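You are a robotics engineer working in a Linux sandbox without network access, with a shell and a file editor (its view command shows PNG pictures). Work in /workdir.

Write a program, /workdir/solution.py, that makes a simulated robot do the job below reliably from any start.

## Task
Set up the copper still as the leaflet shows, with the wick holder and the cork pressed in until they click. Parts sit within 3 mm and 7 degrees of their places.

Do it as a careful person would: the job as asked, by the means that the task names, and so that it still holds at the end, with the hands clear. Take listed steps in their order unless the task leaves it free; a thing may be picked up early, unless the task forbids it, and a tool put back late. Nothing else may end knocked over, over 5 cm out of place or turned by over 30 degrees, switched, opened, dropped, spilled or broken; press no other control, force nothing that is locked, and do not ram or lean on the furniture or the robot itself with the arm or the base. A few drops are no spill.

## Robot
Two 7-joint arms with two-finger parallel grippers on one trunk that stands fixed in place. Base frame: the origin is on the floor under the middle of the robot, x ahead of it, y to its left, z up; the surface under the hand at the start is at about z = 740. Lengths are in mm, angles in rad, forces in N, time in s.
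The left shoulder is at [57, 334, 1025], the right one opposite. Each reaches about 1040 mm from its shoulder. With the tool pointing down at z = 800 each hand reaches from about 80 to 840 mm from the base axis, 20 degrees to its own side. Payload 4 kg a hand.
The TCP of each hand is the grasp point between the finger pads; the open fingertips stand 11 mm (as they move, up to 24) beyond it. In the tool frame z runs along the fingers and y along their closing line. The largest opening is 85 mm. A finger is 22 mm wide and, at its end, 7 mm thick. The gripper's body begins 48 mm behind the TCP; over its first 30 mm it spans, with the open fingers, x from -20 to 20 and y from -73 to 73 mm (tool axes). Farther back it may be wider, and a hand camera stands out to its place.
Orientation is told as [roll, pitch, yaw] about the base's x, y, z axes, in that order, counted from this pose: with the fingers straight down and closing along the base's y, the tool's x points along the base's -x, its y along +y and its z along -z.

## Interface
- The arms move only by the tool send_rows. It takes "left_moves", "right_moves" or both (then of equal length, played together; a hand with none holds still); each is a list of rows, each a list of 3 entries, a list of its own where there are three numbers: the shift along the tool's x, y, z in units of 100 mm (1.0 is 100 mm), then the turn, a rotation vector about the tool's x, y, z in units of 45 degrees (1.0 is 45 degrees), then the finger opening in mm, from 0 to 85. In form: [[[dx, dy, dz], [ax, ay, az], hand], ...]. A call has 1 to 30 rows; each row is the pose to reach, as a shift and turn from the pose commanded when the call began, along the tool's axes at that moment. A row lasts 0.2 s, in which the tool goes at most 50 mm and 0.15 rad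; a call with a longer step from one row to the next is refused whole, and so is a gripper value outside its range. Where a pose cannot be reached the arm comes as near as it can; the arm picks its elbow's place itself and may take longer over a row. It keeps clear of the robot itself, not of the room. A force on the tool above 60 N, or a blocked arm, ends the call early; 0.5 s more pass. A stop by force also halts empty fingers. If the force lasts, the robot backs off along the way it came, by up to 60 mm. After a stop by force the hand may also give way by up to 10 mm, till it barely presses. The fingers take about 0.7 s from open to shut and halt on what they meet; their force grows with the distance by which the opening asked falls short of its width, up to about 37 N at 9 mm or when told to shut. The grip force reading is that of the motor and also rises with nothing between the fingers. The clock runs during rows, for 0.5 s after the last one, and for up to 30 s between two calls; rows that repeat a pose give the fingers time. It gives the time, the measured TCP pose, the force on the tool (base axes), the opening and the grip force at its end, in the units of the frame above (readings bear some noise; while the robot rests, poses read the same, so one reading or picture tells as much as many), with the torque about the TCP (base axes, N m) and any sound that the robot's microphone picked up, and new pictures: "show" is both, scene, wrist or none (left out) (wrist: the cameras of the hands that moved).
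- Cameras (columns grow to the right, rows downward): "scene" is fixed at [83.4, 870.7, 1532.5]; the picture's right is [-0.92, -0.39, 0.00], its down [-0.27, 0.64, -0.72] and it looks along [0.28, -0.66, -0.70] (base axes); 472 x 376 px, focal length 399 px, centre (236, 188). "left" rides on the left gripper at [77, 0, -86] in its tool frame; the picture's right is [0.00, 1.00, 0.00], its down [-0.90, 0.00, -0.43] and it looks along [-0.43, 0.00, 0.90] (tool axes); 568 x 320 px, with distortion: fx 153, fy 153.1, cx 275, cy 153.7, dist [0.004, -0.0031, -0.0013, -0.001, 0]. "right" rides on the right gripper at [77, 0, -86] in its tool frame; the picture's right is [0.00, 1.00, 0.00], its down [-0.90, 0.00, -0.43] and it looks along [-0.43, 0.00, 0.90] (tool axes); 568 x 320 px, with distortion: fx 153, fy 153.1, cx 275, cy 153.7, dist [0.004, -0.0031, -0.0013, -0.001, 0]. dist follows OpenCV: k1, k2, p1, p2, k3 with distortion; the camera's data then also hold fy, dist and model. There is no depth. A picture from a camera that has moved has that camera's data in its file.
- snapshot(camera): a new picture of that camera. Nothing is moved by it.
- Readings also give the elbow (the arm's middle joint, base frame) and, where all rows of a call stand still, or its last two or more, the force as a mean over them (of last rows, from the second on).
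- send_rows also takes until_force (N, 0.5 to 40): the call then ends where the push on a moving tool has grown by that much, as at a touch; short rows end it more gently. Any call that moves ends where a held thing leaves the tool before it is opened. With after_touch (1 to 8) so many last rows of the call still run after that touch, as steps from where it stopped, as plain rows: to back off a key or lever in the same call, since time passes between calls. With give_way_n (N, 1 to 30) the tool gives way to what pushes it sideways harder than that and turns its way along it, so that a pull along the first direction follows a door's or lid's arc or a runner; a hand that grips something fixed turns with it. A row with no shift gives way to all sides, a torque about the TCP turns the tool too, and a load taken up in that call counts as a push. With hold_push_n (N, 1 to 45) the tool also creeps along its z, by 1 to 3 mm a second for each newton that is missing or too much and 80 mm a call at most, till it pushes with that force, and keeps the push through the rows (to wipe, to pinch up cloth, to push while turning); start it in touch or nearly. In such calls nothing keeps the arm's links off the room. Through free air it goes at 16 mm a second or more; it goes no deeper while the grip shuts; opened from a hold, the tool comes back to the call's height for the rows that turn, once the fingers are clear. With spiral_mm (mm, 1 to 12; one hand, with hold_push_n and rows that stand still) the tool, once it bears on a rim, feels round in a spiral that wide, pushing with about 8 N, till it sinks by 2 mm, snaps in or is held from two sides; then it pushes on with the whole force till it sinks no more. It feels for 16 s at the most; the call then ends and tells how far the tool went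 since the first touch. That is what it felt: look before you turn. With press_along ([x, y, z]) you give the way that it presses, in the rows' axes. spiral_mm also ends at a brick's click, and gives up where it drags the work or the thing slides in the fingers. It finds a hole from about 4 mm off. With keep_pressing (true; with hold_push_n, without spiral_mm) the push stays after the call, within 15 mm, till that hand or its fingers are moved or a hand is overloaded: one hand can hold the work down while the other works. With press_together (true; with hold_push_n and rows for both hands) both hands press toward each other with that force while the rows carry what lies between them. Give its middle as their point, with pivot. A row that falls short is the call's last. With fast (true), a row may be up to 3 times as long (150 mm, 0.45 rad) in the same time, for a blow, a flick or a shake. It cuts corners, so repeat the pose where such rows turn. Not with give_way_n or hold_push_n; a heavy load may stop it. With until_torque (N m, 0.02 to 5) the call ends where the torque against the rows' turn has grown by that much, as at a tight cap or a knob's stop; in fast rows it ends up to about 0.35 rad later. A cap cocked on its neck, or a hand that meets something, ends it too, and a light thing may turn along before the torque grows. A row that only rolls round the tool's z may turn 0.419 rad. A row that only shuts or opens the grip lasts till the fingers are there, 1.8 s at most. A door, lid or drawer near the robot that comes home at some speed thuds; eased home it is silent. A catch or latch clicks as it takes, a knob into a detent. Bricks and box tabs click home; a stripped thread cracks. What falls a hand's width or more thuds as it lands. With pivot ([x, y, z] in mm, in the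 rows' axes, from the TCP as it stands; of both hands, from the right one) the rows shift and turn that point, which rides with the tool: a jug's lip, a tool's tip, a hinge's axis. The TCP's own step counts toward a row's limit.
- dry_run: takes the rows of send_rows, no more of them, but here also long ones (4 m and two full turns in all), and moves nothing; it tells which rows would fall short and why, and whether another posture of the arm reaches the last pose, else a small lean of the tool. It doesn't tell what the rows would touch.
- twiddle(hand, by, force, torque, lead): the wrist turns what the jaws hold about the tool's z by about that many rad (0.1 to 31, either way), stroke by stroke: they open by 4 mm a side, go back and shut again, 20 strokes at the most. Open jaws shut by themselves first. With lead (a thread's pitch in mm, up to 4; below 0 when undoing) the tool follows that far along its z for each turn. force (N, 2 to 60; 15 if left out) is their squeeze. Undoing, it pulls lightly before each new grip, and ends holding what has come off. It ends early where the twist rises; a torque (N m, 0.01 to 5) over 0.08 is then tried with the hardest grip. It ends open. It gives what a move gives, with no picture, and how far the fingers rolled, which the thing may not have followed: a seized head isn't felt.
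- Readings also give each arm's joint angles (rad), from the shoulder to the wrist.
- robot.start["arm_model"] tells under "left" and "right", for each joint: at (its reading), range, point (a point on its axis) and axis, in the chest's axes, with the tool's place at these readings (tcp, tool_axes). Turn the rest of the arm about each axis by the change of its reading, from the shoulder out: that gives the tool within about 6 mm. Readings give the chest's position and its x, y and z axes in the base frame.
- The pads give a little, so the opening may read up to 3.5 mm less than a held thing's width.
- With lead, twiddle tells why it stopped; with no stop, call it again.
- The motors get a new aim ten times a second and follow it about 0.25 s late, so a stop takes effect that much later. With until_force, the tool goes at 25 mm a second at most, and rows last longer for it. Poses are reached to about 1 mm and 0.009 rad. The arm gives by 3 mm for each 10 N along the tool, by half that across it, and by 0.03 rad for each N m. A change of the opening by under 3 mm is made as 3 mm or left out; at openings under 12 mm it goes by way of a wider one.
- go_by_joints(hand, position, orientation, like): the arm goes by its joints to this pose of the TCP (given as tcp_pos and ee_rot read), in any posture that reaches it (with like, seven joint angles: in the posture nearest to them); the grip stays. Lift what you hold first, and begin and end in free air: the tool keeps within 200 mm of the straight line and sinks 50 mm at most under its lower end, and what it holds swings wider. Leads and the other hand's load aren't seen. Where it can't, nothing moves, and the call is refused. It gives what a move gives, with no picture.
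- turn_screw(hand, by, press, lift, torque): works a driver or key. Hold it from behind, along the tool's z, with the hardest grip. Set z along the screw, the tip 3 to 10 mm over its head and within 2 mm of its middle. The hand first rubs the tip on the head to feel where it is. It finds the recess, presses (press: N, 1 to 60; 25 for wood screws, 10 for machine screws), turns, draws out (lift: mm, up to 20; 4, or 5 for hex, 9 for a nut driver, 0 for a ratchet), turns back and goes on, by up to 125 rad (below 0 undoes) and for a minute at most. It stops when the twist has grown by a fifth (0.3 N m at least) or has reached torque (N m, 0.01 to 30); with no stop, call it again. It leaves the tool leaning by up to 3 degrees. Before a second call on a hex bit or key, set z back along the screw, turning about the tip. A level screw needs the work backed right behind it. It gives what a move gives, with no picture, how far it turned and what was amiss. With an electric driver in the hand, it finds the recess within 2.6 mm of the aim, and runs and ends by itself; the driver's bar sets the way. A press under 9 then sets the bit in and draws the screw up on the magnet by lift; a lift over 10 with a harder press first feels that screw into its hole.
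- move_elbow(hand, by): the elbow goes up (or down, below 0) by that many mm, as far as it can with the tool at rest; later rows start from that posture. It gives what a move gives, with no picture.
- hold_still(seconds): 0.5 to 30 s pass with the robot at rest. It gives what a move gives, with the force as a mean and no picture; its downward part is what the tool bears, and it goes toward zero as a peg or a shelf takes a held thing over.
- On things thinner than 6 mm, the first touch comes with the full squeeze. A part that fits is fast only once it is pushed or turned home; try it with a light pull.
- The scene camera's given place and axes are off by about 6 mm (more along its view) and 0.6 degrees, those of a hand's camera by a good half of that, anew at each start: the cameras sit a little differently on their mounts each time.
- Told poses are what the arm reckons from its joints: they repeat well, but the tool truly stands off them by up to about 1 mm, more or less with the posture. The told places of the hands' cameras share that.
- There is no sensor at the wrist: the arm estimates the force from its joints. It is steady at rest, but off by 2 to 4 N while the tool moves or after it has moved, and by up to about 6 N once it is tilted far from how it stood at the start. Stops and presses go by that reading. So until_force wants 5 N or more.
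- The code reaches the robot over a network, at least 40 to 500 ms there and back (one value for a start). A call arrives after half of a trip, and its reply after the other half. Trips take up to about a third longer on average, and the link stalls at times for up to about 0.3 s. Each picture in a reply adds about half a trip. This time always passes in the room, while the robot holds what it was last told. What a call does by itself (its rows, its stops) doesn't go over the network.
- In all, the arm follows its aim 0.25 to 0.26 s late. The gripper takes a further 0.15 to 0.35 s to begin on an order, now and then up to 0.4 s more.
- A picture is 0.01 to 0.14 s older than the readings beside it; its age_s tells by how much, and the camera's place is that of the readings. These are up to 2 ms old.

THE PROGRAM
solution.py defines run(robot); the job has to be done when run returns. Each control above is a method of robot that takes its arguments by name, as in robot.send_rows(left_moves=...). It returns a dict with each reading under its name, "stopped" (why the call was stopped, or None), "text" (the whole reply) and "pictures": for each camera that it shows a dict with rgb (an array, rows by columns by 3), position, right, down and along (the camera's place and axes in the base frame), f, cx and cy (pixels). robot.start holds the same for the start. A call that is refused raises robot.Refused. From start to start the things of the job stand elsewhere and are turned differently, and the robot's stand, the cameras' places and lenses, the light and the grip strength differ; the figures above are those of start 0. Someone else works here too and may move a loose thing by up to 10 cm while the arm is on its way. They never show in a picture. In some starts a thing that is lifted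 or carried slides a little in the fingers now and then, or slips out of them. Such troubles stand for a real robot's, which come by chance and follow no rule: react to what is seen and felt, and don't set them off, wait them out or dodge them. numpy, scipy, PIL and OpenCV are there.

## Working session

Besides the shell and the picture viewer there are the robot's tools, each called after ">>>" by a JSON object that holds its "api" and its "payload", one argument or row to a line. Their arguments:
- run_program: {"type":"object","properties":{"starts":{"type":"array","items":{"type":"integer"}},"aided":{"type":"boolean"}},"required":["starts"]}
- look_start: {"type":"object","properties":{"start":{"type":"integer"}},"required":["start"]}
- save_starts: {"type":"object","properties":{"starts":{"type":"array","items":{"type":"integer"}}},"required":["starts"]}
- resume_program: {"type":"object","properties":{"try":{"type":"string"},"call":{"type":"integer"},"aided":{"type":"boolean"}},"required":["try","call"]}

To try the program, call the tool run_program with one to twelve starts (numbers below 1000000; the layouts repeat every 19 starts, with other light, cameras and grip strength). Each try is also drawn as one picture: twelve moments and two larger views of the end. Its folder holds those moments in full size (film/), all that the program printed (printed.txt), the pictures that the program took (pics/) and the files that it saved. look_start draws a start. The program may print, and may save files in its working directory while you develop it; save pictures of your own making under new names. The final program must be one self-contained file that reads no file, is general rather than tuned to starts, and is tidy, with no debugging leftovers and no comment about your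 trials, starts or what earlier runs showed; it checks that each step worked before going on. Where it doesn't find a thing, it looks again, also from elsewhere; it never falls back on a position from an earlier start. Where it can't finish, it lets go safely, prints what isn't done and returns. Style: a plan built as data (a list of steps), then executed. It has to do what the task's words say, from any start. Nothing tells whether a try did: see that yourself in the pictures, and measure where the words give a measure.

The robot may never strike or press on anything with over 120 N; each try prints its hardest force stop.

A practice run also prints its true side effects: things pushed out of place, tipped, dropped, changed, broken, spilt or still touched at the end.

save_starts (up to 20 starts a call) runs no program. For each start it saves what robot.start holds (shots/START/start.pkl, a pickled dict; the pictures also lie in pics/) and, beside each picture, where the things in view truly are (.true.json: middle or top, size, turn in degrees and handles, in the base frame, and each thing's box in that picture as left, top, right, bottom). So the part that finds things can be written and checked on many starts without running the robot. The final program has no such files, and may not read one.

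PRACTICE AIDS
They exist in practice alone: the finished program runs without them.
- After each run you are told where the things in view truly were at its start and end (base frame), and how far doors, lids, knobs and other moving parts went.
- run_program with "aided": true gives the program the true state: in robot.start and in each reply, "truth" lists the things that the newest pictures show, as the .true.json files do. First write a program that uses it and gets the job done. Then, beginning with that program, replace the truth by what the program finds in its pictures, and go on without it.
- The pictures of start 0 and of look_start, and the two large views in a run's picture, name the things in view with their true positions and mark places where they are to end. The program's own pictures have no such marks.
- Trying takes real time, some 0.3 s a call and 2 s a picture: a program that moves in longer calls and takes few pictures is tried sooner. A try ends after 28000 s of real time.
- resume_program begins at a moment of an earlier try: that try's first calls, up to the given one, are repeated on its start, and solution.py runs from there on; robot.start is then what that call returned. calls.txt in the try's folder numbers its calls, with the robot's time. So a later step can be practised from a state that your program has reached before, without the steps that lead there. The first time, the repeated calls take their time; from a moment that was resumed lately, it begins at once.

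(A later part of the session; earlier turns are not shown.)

```bash
cd /workdir && cat src/60_hand.py
```

```text
# ---------------------------------------------------------------- arms

WRIST = np.array([0.0, 0.0, -310.0])      # where the wrist's axes meet, in the tool's frame
ROOMY = 10.0                              # the clearance that is kept on the way
LEEWAY = 0.2                              # the angle that is kept from the joints' ends


class Chain:
    """An arm's joints, to foresee its postures."""

    def __init__(self, model, chest):
        self.rest, self.limits = np.array(model["at"]), np.array(model["range"])
        self.points, self.axes = np.array(model["point"]) + chest, unit(model["axis"])
        self.tool = pose(np.array(model["tcp"]) + chest, np.array(model["tool_axes"]).T)
        self.shoulder = np.r_[self.points[0, :2], self.points[1, 2]]
        self.upper, self.lower = np.linalg.norm(self.points[[3, 5]] - self.points[[1, 3]], axis=1)

    def forward(self, joints):
        """The tool's pose, and a point on each joint's axis with that axis."""
        rotation, shift, points, axes = np.eye(3), np.zeros(3), [], []
        for point, axis, angle in zip(self.points, self.axes, joints - self.rest):
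            points.append(rotation @ point + shift)
            axes.append(rotation @ axis)
            rotation = rotation @ turn(axis * angle)
            shift = points[-1] - rotation @ point
        return pose(shift, rotation) @ self.tool, np.array(points), np.array(axes)

    def spine(self, joints):
        return self.forward(joints)[1][[1, 3, 5, 6]]

    def in_reach(self, goal):
        return 265 < np.linalg.norm(carry(goal, WRIST) - self.shoulder) < self.upper + self.lower - 16

    def step(self, joints, goal, free=1.0):
        """The least change of the free joints that brings the tool to a goal close by, or None."""
        for _ in range(10):
            tool, points, axes = self.forward(joints)
            miss = np.r_[(goal[:3, 3] - tool[:3, 3]) / 300, cv2.Rodrigues(goal[:3, :3] @ tool[:3, :3].T)[0][:, 0]]
            if np.linalg.norm(miss) < 3e-3:
                return joints
            rates = np.vstack([np.cross(axes, tool[:3, 3] - points).T / 300, axes.T]) * free
            change = rates.T @ np.linalg.solve(rates @ rates.T + 1e-4 * np.eye(6), miss)
            joints = joints + change / max(1, 2 * np.abs(change).max())
        return None

    def posture(self, goal):
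        """The joints that bring the tool to the goal with the elbow straight up, or None."""
        if not self.in_reach(goal):
            return None
        out = carry(goal, WRIST) - self.shoulder
        a, b, c = self.upper, self.lower, np.linalg.norm(out)
        pitch = np.arccos(out[2] / c) - np.arccos((a * a + c * c - b * b) / (2 * a * c))
        bend = np.arccos((c * c - a * a - b * b) / (2 * a * b))
        point = np.arctan2(goal[:2, 2] @ unit(out[:2]), goal[2, 2]) % (2 * np.pi)
        joints = np.array([np.arctan2(out[1], out[0]) * self.axes[0, 2], pitch, 0, bend, 0, point - pitch - bend, 0])
        tool, _, axes = self.forward(joints)
        joints[6] = np.arctan2(np.cross(tool[:3, 0], goal[:3, 0]) @ axes[6], tool[:3, 0] @ goal[:3, 0])
        joints = self.step(joints, goal, np.arange(7) != 2)
        return None if joints is None else wrap(joints)

    def arc(self, postures, goal, pace):
        """The tool's poses, row by row, on an even way of the joints through these postures."""
        tools = [self.forward(joints)[0] for a, b in zip(postures, postures[1:])
                 for joints in np.linspace(a, b, int(np.abs(b - a).max() / 0.1) + 2)[1:]]
        tools = [self.forward(postures[0])[0], *tools[:-1], goal]
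        return [p for a, b in zip(tools, tools[1:]) for p in between(a, b, pace - 6, 0.12)]

    def leeway(self, joints):
        """The least angle that is left to any joint's end.  A stretched elbow or wrist counts as one,
        and so does an upper arm that stands upright and twisted, as it may swing round from there."""
        if joints is None:
            return -1.0
        return min((joints - self.limits[:, 0]).min(), (self.limits[:, 1] - joints).min(),
                   joints[3] - 0.15, joints[5] - 0.1, 0.7 + 2 * abs(joints[1]) - abs(joints[2]))


def between(start, goal, pace, swing=0.14):
    """Evenly spaced poses after the start up to the goal, at most a pace and a swing apart."""
    shift, spin = goal[:3, 3] - start[:3, 3], turn_vector(goal[:3, :3] @ start[:3, :3].T)
    count = max(1, int(np.ceil(max(np.linalg.norm(shift) / pace, np.linalg.norm(spin) / swing))))
    return [pose(start[:3, 3] + shift * s, turn(spin * s) @ start[:3, :3])
            for s in np.arange(1, count + 1) / count]


def sweep(start, goal, corners_on_way, yaw, pace):
    """Poses from the start over some points to the goal, resting a row at each of them.  The tool turns
    on the legs that are not upright, going round the vertical by the given yaw."""
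    points = np.array([start[:3, 3], *corners_on_way, goal[:3, 3]])
    legs = np.diff(points, axis=0)
    level = np.linalg.norm(legs[:, :2], axis=1) + 1e-3 * (np.arange(len(legs)) == len(legs) // 2)
    marks = np.r_[0, np.cumsum(level) / level.sum()]
    lean = turn_vector(turn(-UP * yaw) @ goal[:3, :3] @ start[:3, :3].T)
    poses = []
    for point, leg, before, after in zip(points, legs, marks, marks[1:]):
        count = np.ceil(max(np.linalg.norm(leg) / pace, (after - before) * np.linalg.norm(UP * yaw + lean) / 0.125))
        for s in np.arange(1, count + 1) / max(count, 1):
            share = before + s * (after - before)
            poses.append(pose(point + s * leg, turn(UP * yaw * share) @ turn(lean * share) @ start[:3, :3]))
        poses += poses[-1:] * int(count > 0)
    return poses[:-1] or [goal]


class Link:
    """The robot, the newest of its readings, and how many clicks it has heard."""

    def __init__(self, robot):
        self.robot, self.readings, self.clicks = robot, robot.start, 0

    def call(self, control, **arguments):
        try:
            reply = getattr(self.robot, control)(**arguments)
        except self.robot.Refused as reason:
            raise Trouble(f"{control} was refused: {reason}") from reason
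        if "left_tcp_pos" in reply:
            self.readings = reply
        self.clicks += any(sound in str(reply.get("heard")) for sound in ("snap", "click"))
        return reply


class Hand:
    """One arm with its gripper and camera.  It moves only while the other one is parked."""

    def __init__(self, link, name):
        self.link, self.name, self.mount = link, name, Mount()
        self.side = 1 if name == "left" else -1
        self.chain = Chain(link.readings["arm_model"][name], np.array(link.readings["chest position"]))
        self.aim, self.opening = self.pose, 85.0
        self.room = self.other = None
        self.load = self.hold = None      # the thing in the fingers, and its pose in the tool's frame
        self.home = pose((345, 55 + 345 * self.side, 1070), tool_axes(self.side * np.pi / 2))
        self.aloft = self.chain.posture(self.home) * (1, 0, 0, 0, 0, 0, 1) + (0, 0, 0, 1.35, 0, 0.45, 0)
        spine = np.vstack([self.chain.spine(self.aloft), self.chain.forward(self.aloft)[0][:3, 3]])
        self.parked = Obstacle(np.vstack([np.linspace(a, b, 12) for a, b in zip(spine, spine[1:])]), 75)
        self.foot = Obstacle(self.chain.shoulder + np.outer(np.arange(-300, 30, 30), UP), 60)
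        self.is_parked = self.adrift = False
        self.failures = 0      # at the present step

    def reading(self, what):
        return np.array(self.link.readings[f"{self.name}_{what}"], float)

    @property
    def pose(self):
        return pose(self.reading("tcp_pos"),
                    Rotation.from_euler("xyz", self.reading("ee_rot")).as_matrix() @ tool_axes(0))

    @property
    def gap(self):
        return float(self.reading("finger_gap"))

    # -- what is in the way

    def boxes(self):
        """Boxes round the hand: with its load, which may slide a little, or else at the opening
        that it has and the one that it is to have."""
        boxes = [finger_boxes(self.gap), HAND_BOXES]
        if self.load:
            points = self.load.shape.points
            for slab in np.array_split(carry(self.hold, points[np.argsort(points[:, 2])]), 3):
                boxes.append([[slab.min(0) - (7, 0, 0), slab.max(0) + (7, 0, 9)]])
        elif abs(self.opening - self.gap) > 3:
            boxes.append(finger_boxes(self.opening))
        return np.vstack(boxes)

    def clearance(self, tool, boxes, floor=None):
        obstacles = [*self.room.bodies(), self.other.parked, self.other.foot, self.foot]
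        return self.room.clearance(tool, boxes, obstacles, floor or self.room.floor)

    def has_room(self, tool, opening):
        """Whether the hand itself can be at a pose and open there."""
        boxes = np.vstack([finger_boxes(self.gap), finger_boxes(opening), HAND_BOXES])
        return self.clearance(tool, boxes, TABLE - 1) > -1 and self.ease(self.chain.posture(tool)) > LEEWAY / 2

    def ease(self, joints, margin=5.0):
        """The leeway of a posture; below 0 if the arm comes within the margin of something in it."""
        leeway, obstacles = self.chain.leeway(joints), [*self.room.bodies(), self.other.parked]
        if leeway > 0 and self.room.arm_clearance(self.chain.spine(joints), obstacles) < margin:
            return -1.0
        return leeway

    def passable(self, poses, margin):
        """Whether the hand can go through these poses from where it is.  Straight above the way's ends
        it keeps the margin, or the room that it has at them; from there on more and more."""
        boxes, joints = self.boxes(), self.reading("joint angles")
        if not all(map(self.chain.in_reach, poses[2:])):
            return False
        ends = [(end, min(margin, self.clearance(end, boxes) - 1)) for end in (self.aim, poses[-1])]
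        for p in (p for a, b in zip([self.aim, *poses], poses) for p in between(a, b, 2 * ROOMY)):
            needs = [least + np.linalg.norm((p - end)[:2, 3]) / 8 + 15 * np.linalg.norm((p - end)[:3, :3])
                     for end, least in ends]
            if self.clearance(p, boxes) < min(ROOMY, *needs):
                return False
        least = min(LEEWAY / 2, self.ease(joints) - 0.02)
        for p in poses:
            joints = self.chain.step(joints, p)
            if joints is None or self.ease(joints) < least:
                return False
        return True

    def route(self, goal, patience=0):
        """Rows that lead to the goal, as low and as short as there is room for, or None."""
        there = self.chain.posture(goal)
        if there is None:
            return None
        here, start = self.reading("joint angles"), self.aim
        swing = (there - here) @ (1, 0, -1, 0, 0, 0, 1) * self.chain.axes[0, 2]      # roughly the turn about the vertical
        yaw = swing + wrap(heading_of(goal) - heading_of(start) - swing)
        a, b = start[:3, 3], goal[:3, 3]
        top = max(a[2], b[2])
        ways = [[]] + [[(*a[:2], top + up), (*b[:2], top + up)] for up in (0, 35, 70, 120, 180)]
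        chance, pace = np.random.default_rng(0), 36 if self.load else 46
        detours, postures = [], [there]
        for _ in range(patience):
            bearing, out = self.side * chance.uniform(-1.1, 0.5), chance.uniform(300, 580)
            hub = (*(self.chain.shoulder[:2] + out * np.array([np.cos(bearing), np.sin(bearing)])),
                   chance.uniform(860, 1130))
            detours.append([a + UP * chance.choice([0, 30, 70]), hub, b + UP * chance.choice([0, 30, 70])])
            postures.append((here + there) / 2 + chance.normal((0, -0.3, 0, 0, 0, 0, 0), 0.25))
        detours.sort(key=lambda way: np.linalg.norm(np.diff([a, *way, b], axis=0), axis=1).sum())
        for margin in (ROOMY, 2.0):
            for poses in itertools.chain((sweep(start, goal, way, yaw, pace) for way in ways + detours),
                                         (self.chain.arc([here, via, there], goal, pace) for via in postures)):
                if self.passable(poses, margin):
                    return poses
        return None

    # -- moving

    def send(self, poses, **options):
        """One call of rows.  Returns the reply; "done" in it tells that no stop or limit cut it short."""
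        steps = [inverse(self.aim) @ p for p in poses]
        rows = [[(s[:3, 3] / 100).tolist(), (turn_vector(s[:3, :3]) / (np.pi / 4)).tolist(), float(self.opening)]
                for s in steps]
        reply = self.link.call("send_rows", **{f"{self.name}_moves": rows}, **options)
        reply["done"] = not reply["stopped"] and "out of reach" not in reply["text"]
        if reply["done"]:
            self.aim = poses[-1]
        elif "until_force" in options:
            way = unit((poses[-1] - self.aim)[:3, 3])
            self.aim = shifted(self.aim, way * (way @ (self.pose - self.aim)[:3, 3]))
        else:
            self.aim = self.pose
        self.adrift |= not reply["done"]
        self.mind_load(reply)
        return reply

    def mind_load(self, reply):
        thing = self.load
        if thing:
            thing.put(self.pose @ self.hold)
            if "left the tool" in (reply["stopped"] or "") or self.gap < 2.5:
                self.load = None
                self.room.lose(thing)
                raise Trouble(f"the {thing.name} slipped out of the fingers")

    def follow(self, poses):
        for row in range(0, len(poses), 23):
            reply = self.send(poses[row:row + 23])
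            if not reply["done"]:
                raise Trouble(f"the {self.name} arm was stopped: {reply['stopped'] or 'out of reach'}")

    def feel_to(self, goal, pace, force):
        """Straight toward a pose till the push grows by that force; returns how far above it the tool is."""
        poses = between(self.aim, goal, pace)
        for row in range(0, len(poses), 30):
            if not self.send(poses[row:row + 30], until_force=force)["done"]:
                break
        return self.pose[2, 3] - goal[2, 3]

    def clear_above(self, tool, least=0.0):
        """The lowest pose straight above a tool's from which the hand can travel, or else the roomiest in reach."""
        boxes, tried = self.boxes(), []
        for above in (shifted(tool, UP * up) for up in np.arange(least, 200, 5)):
            if tried and (tried[-1][0] > ROOMY + 2 or self.chain.leeway(self.chain.posture(above)) < LEEWAY / 2):
                break
            tried.append((self.clearance(above, boxes), above))
        return max(tried, key=first)[1]

    def rise(self):
        goal = self.clear_above(self.aim, 10 + max(0.0, (self.pose - self.aim)[2, 3]))
        self.follow(list(filter(self.chain.in_reach, between(self.aim, goal, 14))))
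        if self.adrift:      # after a stop or a push, where the arm is told to be is only roughly known
            self.by_joints(self.aim, self.reading("joint angles"))

    def by_joints(self, goal, like):
        turned_by = Rotation.from_matrix(goal[:3, :3] @ tool_axes(0)).as_euler("xyz")
        reply = self.link.call("go_by_joints", hand=self.name, position=goal[:3, 3].tolist(),
                               orientation=turned_by.tolist(), like=like.tolist())
        self.aim, self.adrift = self.pose if reply["stopped"] else goal, False
        self.mind_load(reply)

    def settle_elbow(self, goal):
        """To the goal, with the elbow straight up."""
        self.by_joints(goal, self.chain.posture(goal))

    def push(self, force, poses=None, **options):
        """Presses straight down with a force, where it stands or while it goes through some poses."""
        reply = self.send(poses or [self.aim] * 10, hold_push_n=force,
                          press_along=(-UP @ self.aim[:3, :3]).tolist(), **options)
        self.aim, self.adrift = self.pose, True
        return reply

    def wiggle(self):
        """Presses lightly while it goes round a small circle and twists to and fro."""
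        angles = np.linspace(0, 2 * WHOLE, 25)[1:]
        swell = np.minimum(np.minimum(angles, angles[-1] - angles) / 2, 1)
        return self.push(8, [moved(self.aim, size * np.array([1.3 * np.cos(a), 1.3 * np.sin(a), 0, 0, 0, 0.02 * np.sin(1.5 * a)]),
                                   self.load.middle) for a, size in zip(angles, swell)])

    def mind_elbow(self):
        """Brings the elbow up again if it has swung to the side."""
        if abs(self.reading("joint angles")[2]) > 0.5:
            if self.clearance(self.aim, self.boxes()) > 2 * ROOMY and self.chain.posture(self.aim) is not None:
                self.settle_elbow(self.aim)
            else:
                self.mind_load(self.link.call("move_elbow", hand=self.name, by=300))

    def travel(self, goal, poses=None):
        """To any pose in free air."""
        if not poses:
            self.take_turn()
            poses = self.route(goal, 60)
        if not poses:
            raise Trouble(f"the {self.name} arm finds no free way")
        self.follow(poses)
        self.mind_elbow()

    def park(self):
        """Lifts the arm high above the table, out of the other one's way."""
        if not self.is_parked:
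            if np.linalg.norm((self.home - self.aim)[:3, 3]) > 1:
                self.mind_elbow()
                self.follow(self.route(self.home, 100) or between(self.aim, self.home, 20))
            self.by_joints(self.chain.forward(self.aloft)[0], self.aloft)
            self.is_parked = True

    def take_turn(self):
        self.other.park()
        if self.is_parked:
            self.settle_elbow(self.home)
            self.is_parked = False
        self.mind_elbow()

    def grip(self, opening):
        self.opening = opening
        return self.send([self.aim])

    # -- looking

    def look(self):
        reply = self.link.call("snapshot", camera=self.name)
        return Shot(reply["pictures"][self.name], self.pose, self.gap, self.mount, bool(self.load))

    def look_at(self, target, distance, slant=0.0, facing=None):
        """A picture of a point from about that distance, along a line about that far off the vertical,
        if it can be had.  facing: the yaw that the line should have."""
        self.take_turn()
        options = []
        for yaw, far, off, steep in itertools.product(
                np.arange(12) * np.pi / 6 + (facing or 0), (1, 1.25, 1.6, 2.1),
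                (-0.15, -0.45, 0.1), {slant, -slant, 0.3, -0.3, 0.6, -0.6, 0.9}):
            axes = tool_axes(yaw, steep + off)
            line = turn(UP * yaw) @ (np.sin(steep), 0, -np.cos(steep))
            tool = pose(target - far * distance * line - axes @ CAMERA_AT, axes)
            cost = (2.5 * np.log(far) + 3.5 * abs(abs(steep) - slant) + 0.5 * abs(off + 0.1) + 0.3 * abs(steep + off)
                    + np.linalg.norm(tool[:3, 3] - self.aim[:3, 3]) / 600
                    + (0.12 * (3 - np.trace(axes.T @ self.aim[:3, :3])) if facing is None
                       else 1.2 * abs(wrap(yaw + np.pi * (steep < 0) - facing))))
            if self.chain.in_reach(tool):
                options.append((cost, tool))
        boxes, tries = self.boxes(), 0
        for _, tool in sorted(options, key=lambda option: option[0]):
            if self.clearance(tool, boxes) > ROOMY + 2 and self.ease(self.chain.posture(tool)) > LEEWAY + 0.1:
                poses, tries = self.route(tool, 10), tries + 1
                if poses:
                    self.travel(tool, poses)
                    return self.look()
                if tries > 12:
                    break
        raise Trouble(f"the {self.name} camera can't get a view")
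```

```bash
cd /workdir && cat src/65_search.py src/70_survey.py
```

```text
# ---------------------------------------------------------------- telling the parts apart

ON_TABLE = np.array([1, 1, 0, 0, 0, 0])
TURNING = np.array([0, 0, 0, 0, 0, 1])
LIKELY, SURE = 0.33, 0.45      # qualities of a match


def home_in(kind, place, shots, hiders, span=None):
    """From a rough place of a resting part to the true one; returns the quality (up to 1) and the pose."""
    shape, turns = kind.shape, kind.period_at(place) > 0
    shots = best_views(shots, carry(place, shape.points), 3)
    suits, place = slide(shape, place, shots, span or 6 + shape.reach / 4, hiders)
    if suits < 0.15:
        return 0.0, place
    if turns:
        centre = carry(place, shape.points.mean(0))
        place = max((slide(shape, moved(place, TURNING * yaw * min(0.3, 12 / shape.reach), centre), shots, 5, hiders)
                     for yaw in (-1, -0.5, 0, 0.5, 1)), key=first)[1]
    place, support = fit(shape, place, shots, 4 * ON_TABLE + 0.15 * TURNING * turns, hiders, (2.5, 2, 1.5, 1, 1))
    return (support + slide(shape, place, shots, 0, hiders)[0]) / 2, place


def fit_widely(shape, place, shots, hiders, turns, span):
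    """Fits a shape to pictures, the first from above.  As like edges lie side by side, it also starts from turns
    and from shifts by up to the span.  Returns the pose, at the height that it had, and the share of edges that fit."""
    middle = carry(place, shape.middle)

    def tried(start):
        found, support = fit(shape, start, shots, (3, 3, 2, 0, 0, 0.1 * turns), hiders)
        ray = carry(found, shape.middle) - shots[0].eye      # a picture tells the way to a thing better than how far it is
        level = shifted(found, ray / ray[2] * (place - found)[2, 3])
        far = np.linalg.norm(carry(level, shape.middle) - middle)
        return support + 0.3 * slide(shape, found, shots, 0, hiders)[0] - 0.06 * far / span, level, support

    ring = [np.array([np.cos(a), np.sin(a), 0, 0, 0, 0]) for a in np.arange(6) * np.pi / 3]
    twists = [TURNING * yaw * min(0.2, 9 / shape.reach) for yaw in (-3, -2, -1, 1, 2, 3) if turns]
    best = tried(place)
    for motions in ([span * way for way in ring], twists, [span / 2 * way for way in ring], twists[2:4]):
        start = best[1]
        best = max([best, *(tried(moved(start, motion, carry(start, shape.points.mean(0)))) for motion in motions)], key=first)
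    return best[1:]


def poses_at(kind, rests, spot, shots, hiders):
    """The three ways of resting with its middle near a spot that suit the pictures best."""
    shots, tried = best_views(shots, spot + kind.shape.points - kind.shape.middle, 2), []
    for rest in rests:
        for yaw in np.arange(0, kind.period_at(rest) + 0.01, min(0.55, 20 / kind.shape.reach)):
            place = pose(yaw=yaw) @ rest
            place[:3, 3] += np.r_[(spot - carry(place, kind.shape.middle))[:2], TABLE]
            tried.append(slide(kind.shape, place, shots, 6 + kind.shape.reach / 4, hiders))
            if tried[0][0] < 0 and len(tried) > 3 and max(tried, key=first)[0] < 0:
                break
    return [place for _, place in sorted(tried, key=first)[-3:]]


def guesses_for(name, kind, rests, evidence, shots, hiders):
    """Places where a part may be, as (quality, thing)."""
    places = []
    for rest in rests:
        places += [place for score, place in evidence.matches(kind.shape, rest, kind.period_at(rest), 3) if score > 0.04]
    if kind.shape.reach < 40 and len(rests) > 1:
        spots = []
        for middle in [carry(place, kind.shape.middle) for place in places] + evidence.spots(2):
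            if all(np.linalg.norm((middle - spot)[:2]) > 12 for spot in spots):
                spots.append(middle)
        places = [place for spot in spots for place in poses_at(kind, rests, spot, shots, hiders)]
    else:
        places += [moved(place, TURNING * np.pi, carry(place, kind.shape.middle))
                   for place in places if kind.period_at(place) > THIRD]
    fits = [home_in(kind, place, shots, hiders) for place in places]
    return [(quality, Thing(name, kind.shape, place)) for quality, place in fits if quality > LIKELY]


def overlap(one, other):
    """Whether the middle of the smaller of two things lies within the larger one, seen from above."""
    small, large = sorted((one, other), key=lambda thing: thing.shape.reach)
    hull = cv2.convexHull(np.ascontiguousarray(large.body.points[:, :2]))
    return cv2.pointPolygonTest(hull, tuple(map(float, small.middle[:2])), True) > -2


def identify(kinds, evidence, shots, known, any_rest=False):
    """Finds parts of these named kinds one by one, the surest first; returns them as (quality, thing)."""
    found, guesses, known = [], {}, list(known)
    while True:
        missing = [name for name in kinds if all(name != thing.name for _, thing in found)]
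        for name in missing:
            if name not in guesses:
                rests = kinds[name].rests if any_rest else kinds[name].usual
                guesses[name] = [guess for guess in guesses_for(name, kinds[name], rests, evidence, shots, known)
                                 if not any(overlap(guess[1], other) for other in known)]
        if not any(guesses[name] for name in missing):
            return found
        found.append(max((guess for name in missing for guess in guesses[name]), key=first))
        known.append(found[-1][1])
        known[-1].q = (found[-1][0], sorted([(round(g[0], 2), g[1].name) for n in missing for g in guesses[n] if overlap(g[1], known[-1]) and (g[1].name != known[-1].name or g[1].pose[:3, 2] @ known[-1].pose[:3, 2] < 0.9 or 'rack' in g[1].name and g[1].pose[:3, 0] @ known[-1].pose[:3, 0] < 0.9)])[-1:])  # DEV
        evidence.rule_out(evidence.inside(known[-1].body.points))
        guesses = {name: [guess for guess in guesses[name] if not overlap(guess[1], known[-1])] for name in missing}
        if max((guess[0] for rest in guesses.values() for guess in rest), default=0) < SURE + 0.1:
            guesses = {name: rest for name, rest in guesses.items() if rest and max(rest, key=first)[0] > SURE}


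def gone_from(shot, thing, hiders):
    """Whether a picture has a good view of a thing's place and does not show it there."""
    points, way = carry(thing.pose, thing.shape.points[::7]), shot.eye - thing.middle
    if np.linalg.norm(way) > 200 + 5 * thing.shape.reach or unit(way)[2] < 0.6:
        return False
    if (shot.sees(shot.project(points)) & ~hidden(points, shot.eye, hiders)).mean() < 0.7:
        return False
    return slide(thing.shape, thing.pose, [shot], 5, hiders)[0] < 0.05


# ---------------------------------------------------------------- getting to know the table

def best_fit(evidence, shots, shape, rest, period, outline=None, count=4):
    """Of a large shape's likeliest places the one where its edges fit best, as (quality, pose)."""
    found = [(0.0, None)]
    for score, place in evidence.matches(shape, rest, period, count):
        place, support = fit(outline or shape, place, shots, 15 * ON_TABLE + 0.1 * TURNING, spreads=(4, 3, 2, 1.5, 1))
        found.append((score + support, place))
    return max(found, key=lambda pair: pair[0])


class Crew:
    """Both hands, and what is known of the room."""

    def __init__(self, robot):
        self.link = Link(robot)
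        self.hands = [Hand(self.link, "left"), Hand(self.link, "right")]
        self.hands[0].other, self.hands[1].other = self.hands[::-1]
        self.room = None
        self.fitted = []           # the parts that sit on the board
        self.unracked = set()      # those that have left their racks
        self.doubted = set()       # those that have been given up for lost before
        self.chance = np.random.default_rng(0)

    def others(self, thing):
        return [other for other in self.room.things.values() if other is not thing]

    def nearest(self, point):
        return sorted(self.hands, key=lambda hand: np.linalg.norm(point[:2] - hand.chain.shoulder[:2]))

    def overview(self):
        """Finds the table, the leaflet and the board from high above."""
        shots = [hand.look() for hand in self.hands]
        for hand in self.hands:
            hand.settle_elbow(hand.home)
            shots.append(hand.look())
        for slant in (0.6, 0.9, 0.3):
            self.know_table(Evidence(shots, (0, -1000), (1400, 1100), 6, 0).table())
            middle = self.room.table.mean(0)
            for hand in self.hands:
                shots.append(hand.look_at(np.r_[middle + (120, 130 * hand.side), TABLE + 60], 450, slant, -0.4 * hand.side))
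            evidence = Evidence(shots, (0, -1000), (1400, 1100), 6, 110)
            self.know_table(evidence.table())
            evidence.rule_out(~evidence.inside(self.room.table))
            upright, leaflet = best_fit(evidence, shots, LEAFLET_FOOT, pose(yaw=-0.7) @ LEAFLET_REST, 1.4, LEAFLET)
            flat, board = best_fit(evidence, shots, BOARD, np.eye(4), 2 * np.pi)
            note("overview", self.room.table.min(0).round(), self.room.table.max(0).round(), round(upright, 2), leaflet[:2, 3].round(), round(flat, 2), board[:2, 3].round(), round(np.degrees(yaw_of(board))))  # DEV
            if min(upright, flat) > 0.55:
                self.room.add(Thing("leaflet", LEAFLET, leaflet, 8))
                self.room.add(Thing("board", BOARD, board))
                self.room.floor = TABLE + TALLEST
                return
        raise Trouble("the board or the leaflet is not to be seen")

    def know_table(self, table):
        if table is None:
            raise Trouble("the table is not to be seen")
        self.room = Room(table)
        for hand in self.hands:
            hand.room = self.room

    def move_board(self, place):
        """The board is at this place, and with it all that sits on it."""
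        motion = place @ inverse(self.room.things["board"].pose)
        for thing in (self.room.things[name] for name in ["board", *self.fitted]):
            thing.put(motion @ thing.pose)

    def find_board(self, hand):
        """Finds the board anew, from high above."""
        board = self.room.things["board"]
        shots = [hand.look_at(board.middle, 420, slant) for slant in (0.0, 0.5)]
        evidence = Evidence(shots, board.middle[:2] - 330, board.middle[:2] + 330, 6, 110)
        quality, place = best_fit(evidence, shots, BOARD, np.eye(4), WHOLE)
        note("seek", "board", round(quality, 2), place[:2, 3] - board.pose[:2, 3]) if place is not None else 0  # DEV
        if quality < 0.55:
            raise Trouble("the board is not to be seen")
        self.move_board(place @ pose(yaw=np.pi * (place[:3, 0] @ board.pose[:3, 0] < 0)))

    def calibrate(self, hand):
        """Corrects how the hand's camera sits, by views of the board from several sides."""
        board = self.room.things["board"]
        for more in (0, 0.3, -0.3):
            bearing = np.arctan2(*(board.middle - hand.chain.shoulder)[1::-1]) + more
            shots = [hand.look_at(board.middle, 210, slant, bearing + hand.side * yaw)
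                     for yaw, slant in ((0.6, 0.7), (1.6, 0.15), (3.0, 0.0), (4.4, 0.3), (5.5, 0.55))]
            fits = []
            for flip in (0, np.pi):
                hand.mount.fix = np.eye(4)
                place, support = fit(BOARD, board.pose @ pose(yaw=flip), shots, 10 * ON_TABLE + 0.05 * TURNING,
                                     mount=hand.mount, spreads=(9, 7, 6, 5, 4, 3, 2, 1.5, 1, 1, 0.7))
                fits.append((support, place, hand.mount.fix))
            support, place, hand.mount.fix = max(fits, key=first)
            note("calibrate", [round(f[0], 2) for f in fits], place[:2, 3].round(1), hand.mount.fix[:3, 3].round(1), np.degrees(turn_vector(hand.mount.fix[:3, :3])).round(2))  # DEV
            if support > 0.5:
                self.move_board(place)
                return shots
            hand.mount.fix = np.eye(4)
            self.find_board(hand)
        raise Trouble(f"the {hand.name} camera's views of the board do not agree")

    def scan(self, hand, scatter=0.0):
        """Pictures from above of the hand's half of the table, from places that are scattered by so much."""
        low, high = self.room.table.min(0), self.room.table.max(0)
        leaflet, shots = self.room.things["leaflet"], []
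        for column, y in enumerate((low[1] + high[1]) / 2 + hand.side * np.array([95, 290, 485])):
            for x in (low[0] + np.array([90, 275, 460]))[::1 if column % 2 else -1]:
                target = np.r_[(x, y) + self.chance.uniform(-scatter, scatter, 2), TABLE + 20]
                behind, beside, _ = carry(inverse(pose(leaflet.pose[:3, 3], yaw=yaw_of(leaflet.pose))), target)
                if abs(beside) < 210 and behind > -40:
                    target[0] -= behind + 40
                shots.append(hand.look_at(target, 235))
        return shots

    def recognise(self, shots, any_rest, low=(0, -2000), high=(2000, 2000)):
        """Enters those of the missing things that these pictures show within a stretch of the table."""
        room = self.room
        evidence = Evidence(shots, np.maximum(low, room.table.min(0) - (50, 0)), np.minimum(high, room.table.max(0)),
                            2.5, TALLEST, room.things.values(), room.table)
        racks = {name: racked(name, self.unracked) for name in room.missing if name in RACKS}
        for _, whole in identify(racks, evidence, shots, room.things.values()):
            rack, parts = RACKS[whole.name]
            room.add(Thing(whole.name, rack, whole.pose))
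            for name in sorted(parts.keys() - self.unracked):
                room.add(Thing(name, KINDS[name].shape, whole.pose @ pose(parts[name])))
        loose = {name: KINDS[name] for name in room.missing if name in KINDS}
        for _, thing in identify(loose, evidence, shots, room.things.values(), any_rest):
            room.add(thing)
            note("seek", thing.name, round(_, 2), thing.pose[:3, 3], np.degrees(tilt_of(thing.pose)).round()) if any_rest else 0  # DEV

    def rack_of(self, name):
        """The name of the rack that a part still stands in, or else its own."""
        return next((rack for rack, (_, parts) in RACKS.items() if name in parts.keys() - self.unracked), name)

    def lose(self, thing):
        """Gives a thing up for lost; the first time, together with the rack that it stands in."""
        if thing.name in self.doubted:
            self.unracked.add(thing.name)
        self.doubted.add(thing.name)
        whole = self.room.things[self.rack_of(thing.name)]
        for name in [name for name in self.room.things if self.rack_of(name) == whole.name]:
            del self.room.things[name]
        self.room.lose(whole)

    def take_stock(self, shots):
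        """Gives up for lost what one of these pictures shows not to be in its place on the table."""
        for name in [name for name in [*RACKS, *LOOSE] if name not in [*self.fitted, *self.doubted]]:
            thing = self.room.things.get(name)
            if thing and any(gone_from(shot, thing, self.others(thing)) for shot in shots):
                self.lose(thing)
        if self.room.missing:
            raise Trouble(f"the {' and the '.join(self.room.missing)} got out of place")

    def seek(self):
        """Looks for the missing things: round where they were, then all over the table."""
        room = self.room
        for around in [around for around in room.missing.values() if around is not None]:
            hand, bearing = self.nearest(around)[0], self.chance.uniform(0, WHOLE)
            offsets = [(0, 0, 0), *(turn(UP * bearing) @ offset for offset in thirds(80))]
            shots = [hand.look_at(np.r_[(around + offset)[:2], TABLE + 20], 235) for offset in offsets]
            self.recognise(shots, True, around[:2] - 220, around[:2] + 220)
        for scatter in (30, 60):
            if room.missing:
                self.recognise([shot for hand in self.hands for shot in self.scan(hand, scatter)], True)
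        note("TROUBLE", "not found", *room.missing) if room.missing else 0  # DEV
        room.missing, room.floor = {}, TABLE + 15

    def survey(self):
        """Finds all that is on the table."""
        self.overview()
        shots = [shot for hand in self.hands[::-1] for shot in self.calibrate(hand) + self.scan(hand)]
        self.room.missing = dict.fromkeys([*RACKS, *LOOSE])
        self.recognise(shots, False)
        with contextlib.suppress(Trouble):
            self.take_stock(shots)
        self.seek()
```

```bash
cd /workdir && cat src/75_grasp.py; cat t20.py; cat dev/rec.py dev/e7.py; cat ns.py
```

```text
# ---------------------------------------------------------------- choosing how to take a part

@dataclass(eq=False)
class Hold:
    """One way of having a part in the fingers: the tool's pose in the part's frame, the part's width,
    and the middle of where the pads touch it."""
    cost: float
    shape: Shape
    tool: np.ndarray
    width: float
    pivot: np.ndarray

    @cached_property
    def clean(self):
        """Whether nothing but the pads touches the part."""
        boxes = np.vstack([finger_boxes(self.width + 3), HAND_BOXES])
        return box_clearance(boxes, carry(inverse(self.tool), self.shape.points)) > 1


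@dataclass
class Berth:
    """Where a part is while it is taken or let go of, and how wide the fingers open there."""
    cost: float
    place: np.ndarray
    opening: float


@dataclass
class Transfer:
    """Which hand takes a part how, where from and where to."""
    cost: float
    hand: Hand
    hold: Hold
    start: Berth
    end: Berth


@lru_cache(maxsize=None)
def holds_of(kind):
    """The ways in which the pads get a good line on a part, in families that have the tool turned alike."""
    families = []
    for grip in kind.grips:
        line, tip = np.linspace(grip.start, grip.end, 60), fingertip(grip.width)
        span = np.linalg.norm(line[-1] - line[0])
        step = 1.5 if span < 14 else 3.0
        offsets = np.array(list(itertools.product(np.arange(-12, 13, step), (0,), np.arange(-3, 9 + min(span, 20), step))))
        for flip, lean in itertools.product((0, np.pi) if kind.period or not grip.leans else (0,),
                                            np.arange(-10, 11) / 4 if grip.leans else (0,)):
            axes, family = turn(grip.turned) @ tool_axes(flip, lean), []
            x, _, z = np.moveaxis((line - line[-1]) @ axes - offsets[:, None], -1, 0)
            touches = (np.abs(x) < PAD - 1) & (z < -1) & (z > -30)
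            for i in np.flatnonzero(touches.mean(1) * span > 5):
                aside, deep = x[i, touches[i]].mean(), -z[i, touches[i]].mean()
                cost = 10 / (touches[i].mean() * span) + (aside / 8) ** 2 + 2 / deep + deep / 60
                family.append(Hold(cost, kind.shape, pose(line[-1] + axes @ (offsets[i] - UP * tip), axes),
                                   grip.width, line[touches[i]].mean(0)))
            families.append(sorted(family, key=lambda hold: hold.cost))
    return [family for family in families if family]


def spins_of(kind, place):
    """The poses that a part at this place has when it is turned into itself."""
    if kind.period:
        return [place @ pose(yaw=yaw) for yaw in np.arange(0, WHOLE - 0.1, kind.period)]
    level, count = (np.arctan2(place[2, 1], place[2, 0]), 96) if tilt_of(place) > 0.1 else (-yaw_of(place), 36)
    return [place @ pose(yaw=level + yaw) for yaw in np.arange(count) * WHOLE / count]


@lru_cache(maxsize=None)
def hand_skin(width, opening):
    """Points on the open fingers; and on the whole hand, with the fingertips as they close to a width."""
    fingers = np.vstack([skin(*box, 4.0) for box in finger_boxes(opening)[[0, 1, 5, 6]]])
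    coarse = np.vstack([finger_boxes(opening)[[2, 3, 4, 7, 8, 9]], HAND_BOXES]) + [[-3], [3]]
    others = [skin(*box, 4.0) for box in finger_boxes(width)[::5]] + [skin(*box, 12.0) for box in coarse]
    return len(fingers), np.vstack([fingers, *others]).T.astype(np.float32)


class Site:
    """A place where a part is to be taken or left, straight from above.  It keeps how high
    the hand has to stay round it, for several clearances."""
    CLEARANCES, DREADS = (1.5, 3, 5, 8), (np.inf, 4.0, 1.0, 0.3, 0.0)
    SPAN = 330

    def __init__(self, room, thing, place, rise=50.0):
        self.kind, self.rise = KINDS[thing.name], rise
        self.places = np.array(spins_of(self.kind, place))
        self.corner = np.r_[place[:2, 3] - self.SPAN - 0.5, 0]
        others = self.relief(np.vstack([body.points + UP * 2 * body.margin for body in room.bodies([thing])]), 13)
        self.heights = np.stack([cv2.dilate(others, disc(c)).ravel() + c / 2.5 for c in self.CLEARANCES])
        self.own = cv2.dilate(self.relief(carry(place, thing.shape.points), 5), disc(1)).ravel()
        self.turns, self.strain, self.berth = map(lru_cache(maxsize=None), (self.turns, self.strain, self.berth))

    def relief(self, points, gap):
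        """The greatest height of the points over each square millimetre, with narrow gaps closed."""
        heights = np.full((2 * self.SPAN,) * 2, TABLE, np.float32)
        cells = (points - self.corner)[:, :2].astype(int)
        within = ((cells >= 0) & (cells < 2 * self.SPAN)).all(1)
        np.maximum.at(heights, tuple(cells[within].T), points[within, 2].astype(np.float32))
        return cv2.morphologyEx(heights, cv2.MORPH_CLOSE, np.ones((gap, gap)))

    def crowding(self, tool, width, opening):
        """What it costs that the hand comes near to things."""
        fingers, points = hand_skin(width, opening)
        x, y, z = np.float32(tool[:3, :3]) @ points + np.float32(tool[:3, 3] - self.corner)[:, None]
        cells = x.astype(int) * 2 * self.SPAN + y.astype(int)
        if (z[:fingers] < self.own.take(cells[:fingers])).any():
            return np.inf
        return self.DREADS[(z > self.heights.take(cells, axis=1, mode="clip")).all(1).sum()]

    def turns(self, hand, lead):
        """The part's spins that suit a family of holds, the likeliest first, with what their slants cost."""
        tools = self.places @ lead.tool
        outward = unit((tools[0, :3, 3] - hand.chain.shoulder) * (1, 1, 0))
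        tilts, rolls = np.arccos(np.clip(-tools[:, 2, 2], -1, 1)), np.abs(tools[:, 2, 1])
        costs = 0.7 * tilts ** 2 + 0.1 * (1 - tools[:, :3, 0] @ outward) + 5 * rolls ** 2
        return [(costs[i], i) for i in np.argsort(costs) if tilts[i] < 1.65 and rolls[i] < 0.55]

    def strain(self, hand, lead, spin):
        """What the arm's posture costs for a family of holds, down there and above."""
        tools = [shifted(self.places[spin] @ lead.tool, UP * up) for up in (self.rise, 0)]
        if not hand.chain.in_reach(tools[0]) or hand.clearance(tools[0], HAND_BOXES) < ROOMY + 2:
            return np.inf
        postures = [hand.chain.posture(tool) for tool in tools]
        for margin, cost in ((25, 0.0), (8, 2.5)):
            ease = min(hand.ease(joints, margin) for joints in postures)
            if ease > 0:
                return cost + 2 * max(0, 0.55 - ease) if ease > LEEWAY else np.inf
        return np.inf

    def berth(self, hand, lead, hold):
        """The best way for a hand to be here with a hold, or None."""
        best, limit = None, 8.0
        tips = carry(hold.tool, corners(finger_boxes(hold.width)[::5]).reshape(-1, 3))
        lowest = (self.places[:, 2, :3] @ tips.T).min(1) + self.places[:, 2, 3]
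        for slant, spin in self.turns(hand, lead):
            if slant >= limit:
                break
            base = slant + self.strain(hand, lead, spin) if lowest[spin] > TABLE + 0.6 else np.inf
            for extra, pinch in ((6, 1.2), (10, 0.3), (15, 0.0)):
                if base + pinch < limit:
                    opening = min(max(hold.width + extra, 14), 85)
                    cost = base + pinch + self.crowding(self.places[spin] @ hold.tool, hold.width, opening)
                    if cost < limit:
                        best, limit = Berth(cost, self.places[spin], opening), cost - 0.03
        return best


def plan_transfer(hands, here, there, limit, backward=False):
    """The best way under the limit for one of the hands to bring a part from one site to another, or None.
    backward: the second site is the likelier one to rule a hold out."""
    best, options = None, []
    for family, hand in itertools.product(holds_of(here.kind), hands):
        turns = [site.turns(hand, family[0]) for site in (here, there)]
        if all(turns):
            whim = hand.failures // 2 * (1 + np.sin(1e3 * family[0].cost * hand.failures))      # after failures, try otherwise
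            options.append((family[0].cost + turns[0][0][0] + turns[1][0][0] + whim, family, hand))
    for least, family, hand in sorted(options, key=first):
        sites, lead = (there, here) if backward else (here, there), family[0]
        if least >= limit or not all(any(site.strain(hand, lead, spin) < np.inf for _, spin in site.turns(hand, lead))
                                     for site in sites):
            continue
        for hold in family:
            cost, berths = least + hold.cost - lead.cost, []
            for site in sites:
                berth = cost < limit and hold.clean and site.berth(hand, lead, hold)
                cost += berth.cost - site.turns(hand, lead)[0][0] if berth else np.inf
                berths.append(berth)
            if cost < limit:
                best, limit = Transfer(cost, hand, hold, *berths[::-1 if backward else 1]), 0.93 * cost
    return best


def free_spots(room, thing):
    """Open places on the table, those that are roomy and near to the thing first."""
    others = np.vstack([body.points[::3, :2] for body in room.bodies([thing])])
    low, high = room.table.min(0) + 70, room.table.max(0) - 110
    grid = np.stack(np.meshgrid(*[np.arange(a, b, 25) for a, b in zip(low, high)]), -1).reshape(-1, 2)
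    free = cKDTree(others).query(grid)[0] - thing.shape.reach
    worth = (np.minimum(free, 110) - np.linalg.norm(grid - thing.middle[:2], axis=1) / 8
             - np.maximum(np.linalg.norm(np.abs(grid) - (57, 250), axis=1) - 520, 0))
    spots = []
    for i in np.argsort(-worth):
        if free[i] > 20 and len(spots) < 6 and all(np.linalg.norm(grid[i] - spot) > 90 for spot in spots):
            spots.append(grid[i])
    return spots


def stops_at(room, thing, spot, rest):
    """The sites on a spot of the table where a thing rests so, turned this way and that."""
    for yaw in np.arange(0, max(KINDS[thing.name].period_at(rest), 0.1), np.pi / 3):
        place = pose(yaw=yaw) @ rest
        yield Site(room, thing, shifted(place, (*(spot - carry(place, thing.shape.middle)[:2]), TABLE)))


def plan_standing_up(hands, thing, here, limit):
    """The best way to stand a thing up, where it lies or in the open, or None."""
    best, room = None, hands[0].room
    for spot in [thing.middle[:2], *free_spots(room, thing)[:3]]:
        stop = next(stops_at(room, thing, spot, here.kind.rests[0]))
        best = plan_transfer(hands, here, stop, 0.9 * best.cost if best else limit) or best
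    return best


def plan_relay(hands, thing, here, there, limit):
    """The best way to set a thing down in the open so that it can be brought on from there, or None.
    With no site to bring it to, it is to be stood up on the spot."""
    best, room, rests = None, hands[0].room, here.kind.rests
    like_now = sorted(rests, key=lambda rest: abs(tilt_of(rest) - min(tilt_of(thing.pose), np.pi / 2)))
    for rest, spot in itertools.product(like_now, free_spots(room, thing)):
        goal = there or next(stops_at(room, thing, spot, rests[0]))
        for stop in stops_at(room, thing, spot, rest):
            relay = plan_transfer(hands, here, stop, limit - 1.5)
            onward = relay and plan_transfer(hands, stop, goal, limit - relay.cost, backward=True)
            if onward:
                best, limit = relay, 0.9 * (relay.cost + onward.cost)
                best.total = relay.cost + onward.cost  # DEV
        if best:
            return best
    return None
from fake import *
from sv import RUNS
def setup(k):
    f=Fake(k);c=Crew(f);P=pickle.load(open(rundir(RUNS[k])+'/parts.pkl','rb'));fx,tb,ps=pickle.load(open(rundir(RUNS[k])+'/room2.pkl','rb'))
    c.know_table(tb);r=c.room;r.floor=TABLE+15
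    for n,p in P.items():
        if n=='leaflet': r.add(Thing(n,LEAFLET,p,8))
        elif n=='board': r.add(Thing(n,BOARD,p))
        elif n in RACKS:
            r.add(Thing(n,RACKS[n][0],p))
            for m,at in RACKS[n][1].items(): r.add(Thing(m,KINDS[m].shape,p@pose(at)))
        else: r.add(Thing(n,KINDS[n].shape,p))
    return f,c
if __name__=='__main__':
  t=time.time();
  for k in map(int,sys.argv[1:]):
    f,c=setup(k);out=[];T=time.time()
    for st in PLAN:
        th=c.room.things[st.part];goal=c.room.things['board'].pose@pose(st.seat);t=time.time()
        A,B=Site(c.room,th,th.pose),Site(c.room,th,shifted(goal,UP*3.5*st.clicks),st.depth+25);tr=plan_transfer(c.hands,A,B,12)
        D=lambda tr:f'{tr.hand.name[0]} {tr.hold.cost:.1f}+{tr.start.cost:.1f}+{tr.end.cost:.1f} '+'/'.join('%.0f'%np.degrees(np.arccos(min(1,-(x.place@tr.hold.tool)[2,2]))) for x in(tr.start,tr.end))
        if not tr or tr.cost>3.6 or time.time()-t>2:
            o=f'{st.part[:5]} '+(D(tr) if tr else 'NONE')
            if not tr or tr.start.cost>1.5:
                re=plan_relay(c.hands,th,A,B,tr.cost+1.5 if tr else 18);o+=' RELAY '+(D(re)+f' w{re.hold.width:.0f} ={re.total:.1f}' if re else 'NONE')
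            out.append(o+f' {time.time()-t:.0f}s')
        th.put(goal)
    print(k,f'{time.time()-T:.0f}s','; '.join(out),flush=True)


import pickle as _pk, time as _time
np.set_printoptions(precision=1, suppress=True, linewidth=200, floatmode='fixed')
_REC=[None]
class Rec:
    """records all calls"""
    def __init__(s,robot):
        s._r=robot;s.start=robot.start;s.Refused=robot.Refused;s.tag='';s.f=open('log.pkl','wb');s.last=robot.start;s.n=0;s.put(('start',{},robot.start));_REC[0]=s;s.crew=None;s.txt=open('notes.txt','w')
    def put(s,x): _pk.dump(x,s.f);s.f.flush()
    def __getattr__(s,n):
        f=getattr(s._r,n)
        def g(**kw):
            t=_time.time();r=f(**kw);r['real']=_time.time()-t;r['tag']=s.tag;s.n+=1
            if 'left_tcp_pos' not in r: s.put((n,kw,{**{k:v for k,v in s.last.items() if k.startswith(('left_','right_','t'))},**r,'noread':1}))
            else: s.last=r;s.put((n,kw,r))
            return r
        return g
def state_of(c):
    return dict(fix={h.name:h.mount.fix for h in c.hands},table=c.room.table,things={k:t.pose for k,t in c.room.things.items()},opening={h.name:h.opening for h in c.hands},home={h.name:h.is_parked for h in c.hands},loads={h.name:(h.load.name,h.hold,c.plan.hold.pivot) for h in c.hands if h.load})
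def note(*a,**k):
    s=_REC[0]
    if not s: return
    line=' '.join(str(x) for x in (s.n,)+a);print(line,file=s.txt,flush=True)
    if a[0] in('TROUBLE','seek','END','slip'): print(line)
    s.put(('note',dict(k,line=line,what=a[0],state=state_of(s.crew) if s.crew and s.crew.room else None),{}))
def said(r): return [l for l in r["text"].split("\n") if not l.startswith(("left_", "right_", "chest", "t:","left j","right j"))]
import os as _os
_K=int((_os.getcwd().split('start')+['0'])[1]);_rng=np.random.default_rng(_K)
def OFFSET(): return np.zeros(3)


_run=run
def run(robot):
    import traceback
    t0=_time.process_time();rec=Rec(robot);init=Builder.__init__;sv=Builder.survey
    def i2(s,r): init(s,r);rec.crew=s
    def s2(s): sv(s);note('END','survey cpu',round(_time.process_time()-t0),set(LOOSE)-set(s.room.things) or '')
    Builder.__init__=i2;Builder.survey=s2
    try: _run(rec)
    except Exception as e: note('END',repr(e),traceback.format_exc())
    note('END','fitted',len(rec.crew.fitted),'cpu',round(_time.process_time()-t0),'t',rec.last['t'])
# python3 ns.py RUN : compact notes, one line per step
import sys,re,glob
for run in sys.argv[1:]:
  for d in sorted(glob.glob(f'/workdir/runs/{run}')+glob.glob(f'/workdir/runs/{run}_*')):
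    print('==',d[14:],end='')
    for l in open(d+'/notes.txt'):
        l=re.sub(r'\[ +','[',re.sub(' +',' ',l.strip()));w=l.split(' ',2)
        if len(w)<2: print(l);continue
        n,k,rest=(w+[''])[:3];snap=' SNAP'*('heard: snap' in rest)+' THUD'*('thud' in rest)+' CLICK'*('click' in rest)
        v=re.findall(r'\[[^\[\]]*\]',rest)
        if k=='STEP': print(f'\n{n} {rest[:6]}:',end='')
        elif k=='plan': print(' '+('RELAY ' if 'relay' in rest else '')+re.search('left|right',rest)[0][0]+v[1].replace('.0',''),end='')
        elif k=='insert': print(f" ins{v[0]}{re.search(r'left (\S+)',rest)[1]}",end='')
        elif k in('push','push20','spiral','wiggle'): print(f" {k}{v[0]}{snap}{' HELD'*('two sides' in rest)}",end='')
        elif k=='press': print(' press',*rest.split()[:2],snap,end='')
        elif k=='inspect': print(f" q{rest[:4]} off{v[1]} t{rest.split()[-1]}",end='')
        elif k=='slid': print(' SLID',end='')
        elif k in('TROUBLE','seek','END','slip') and 'found' not in rest: print(f' <{n} {k} {rest[:60]}>',end='')
    print()
```

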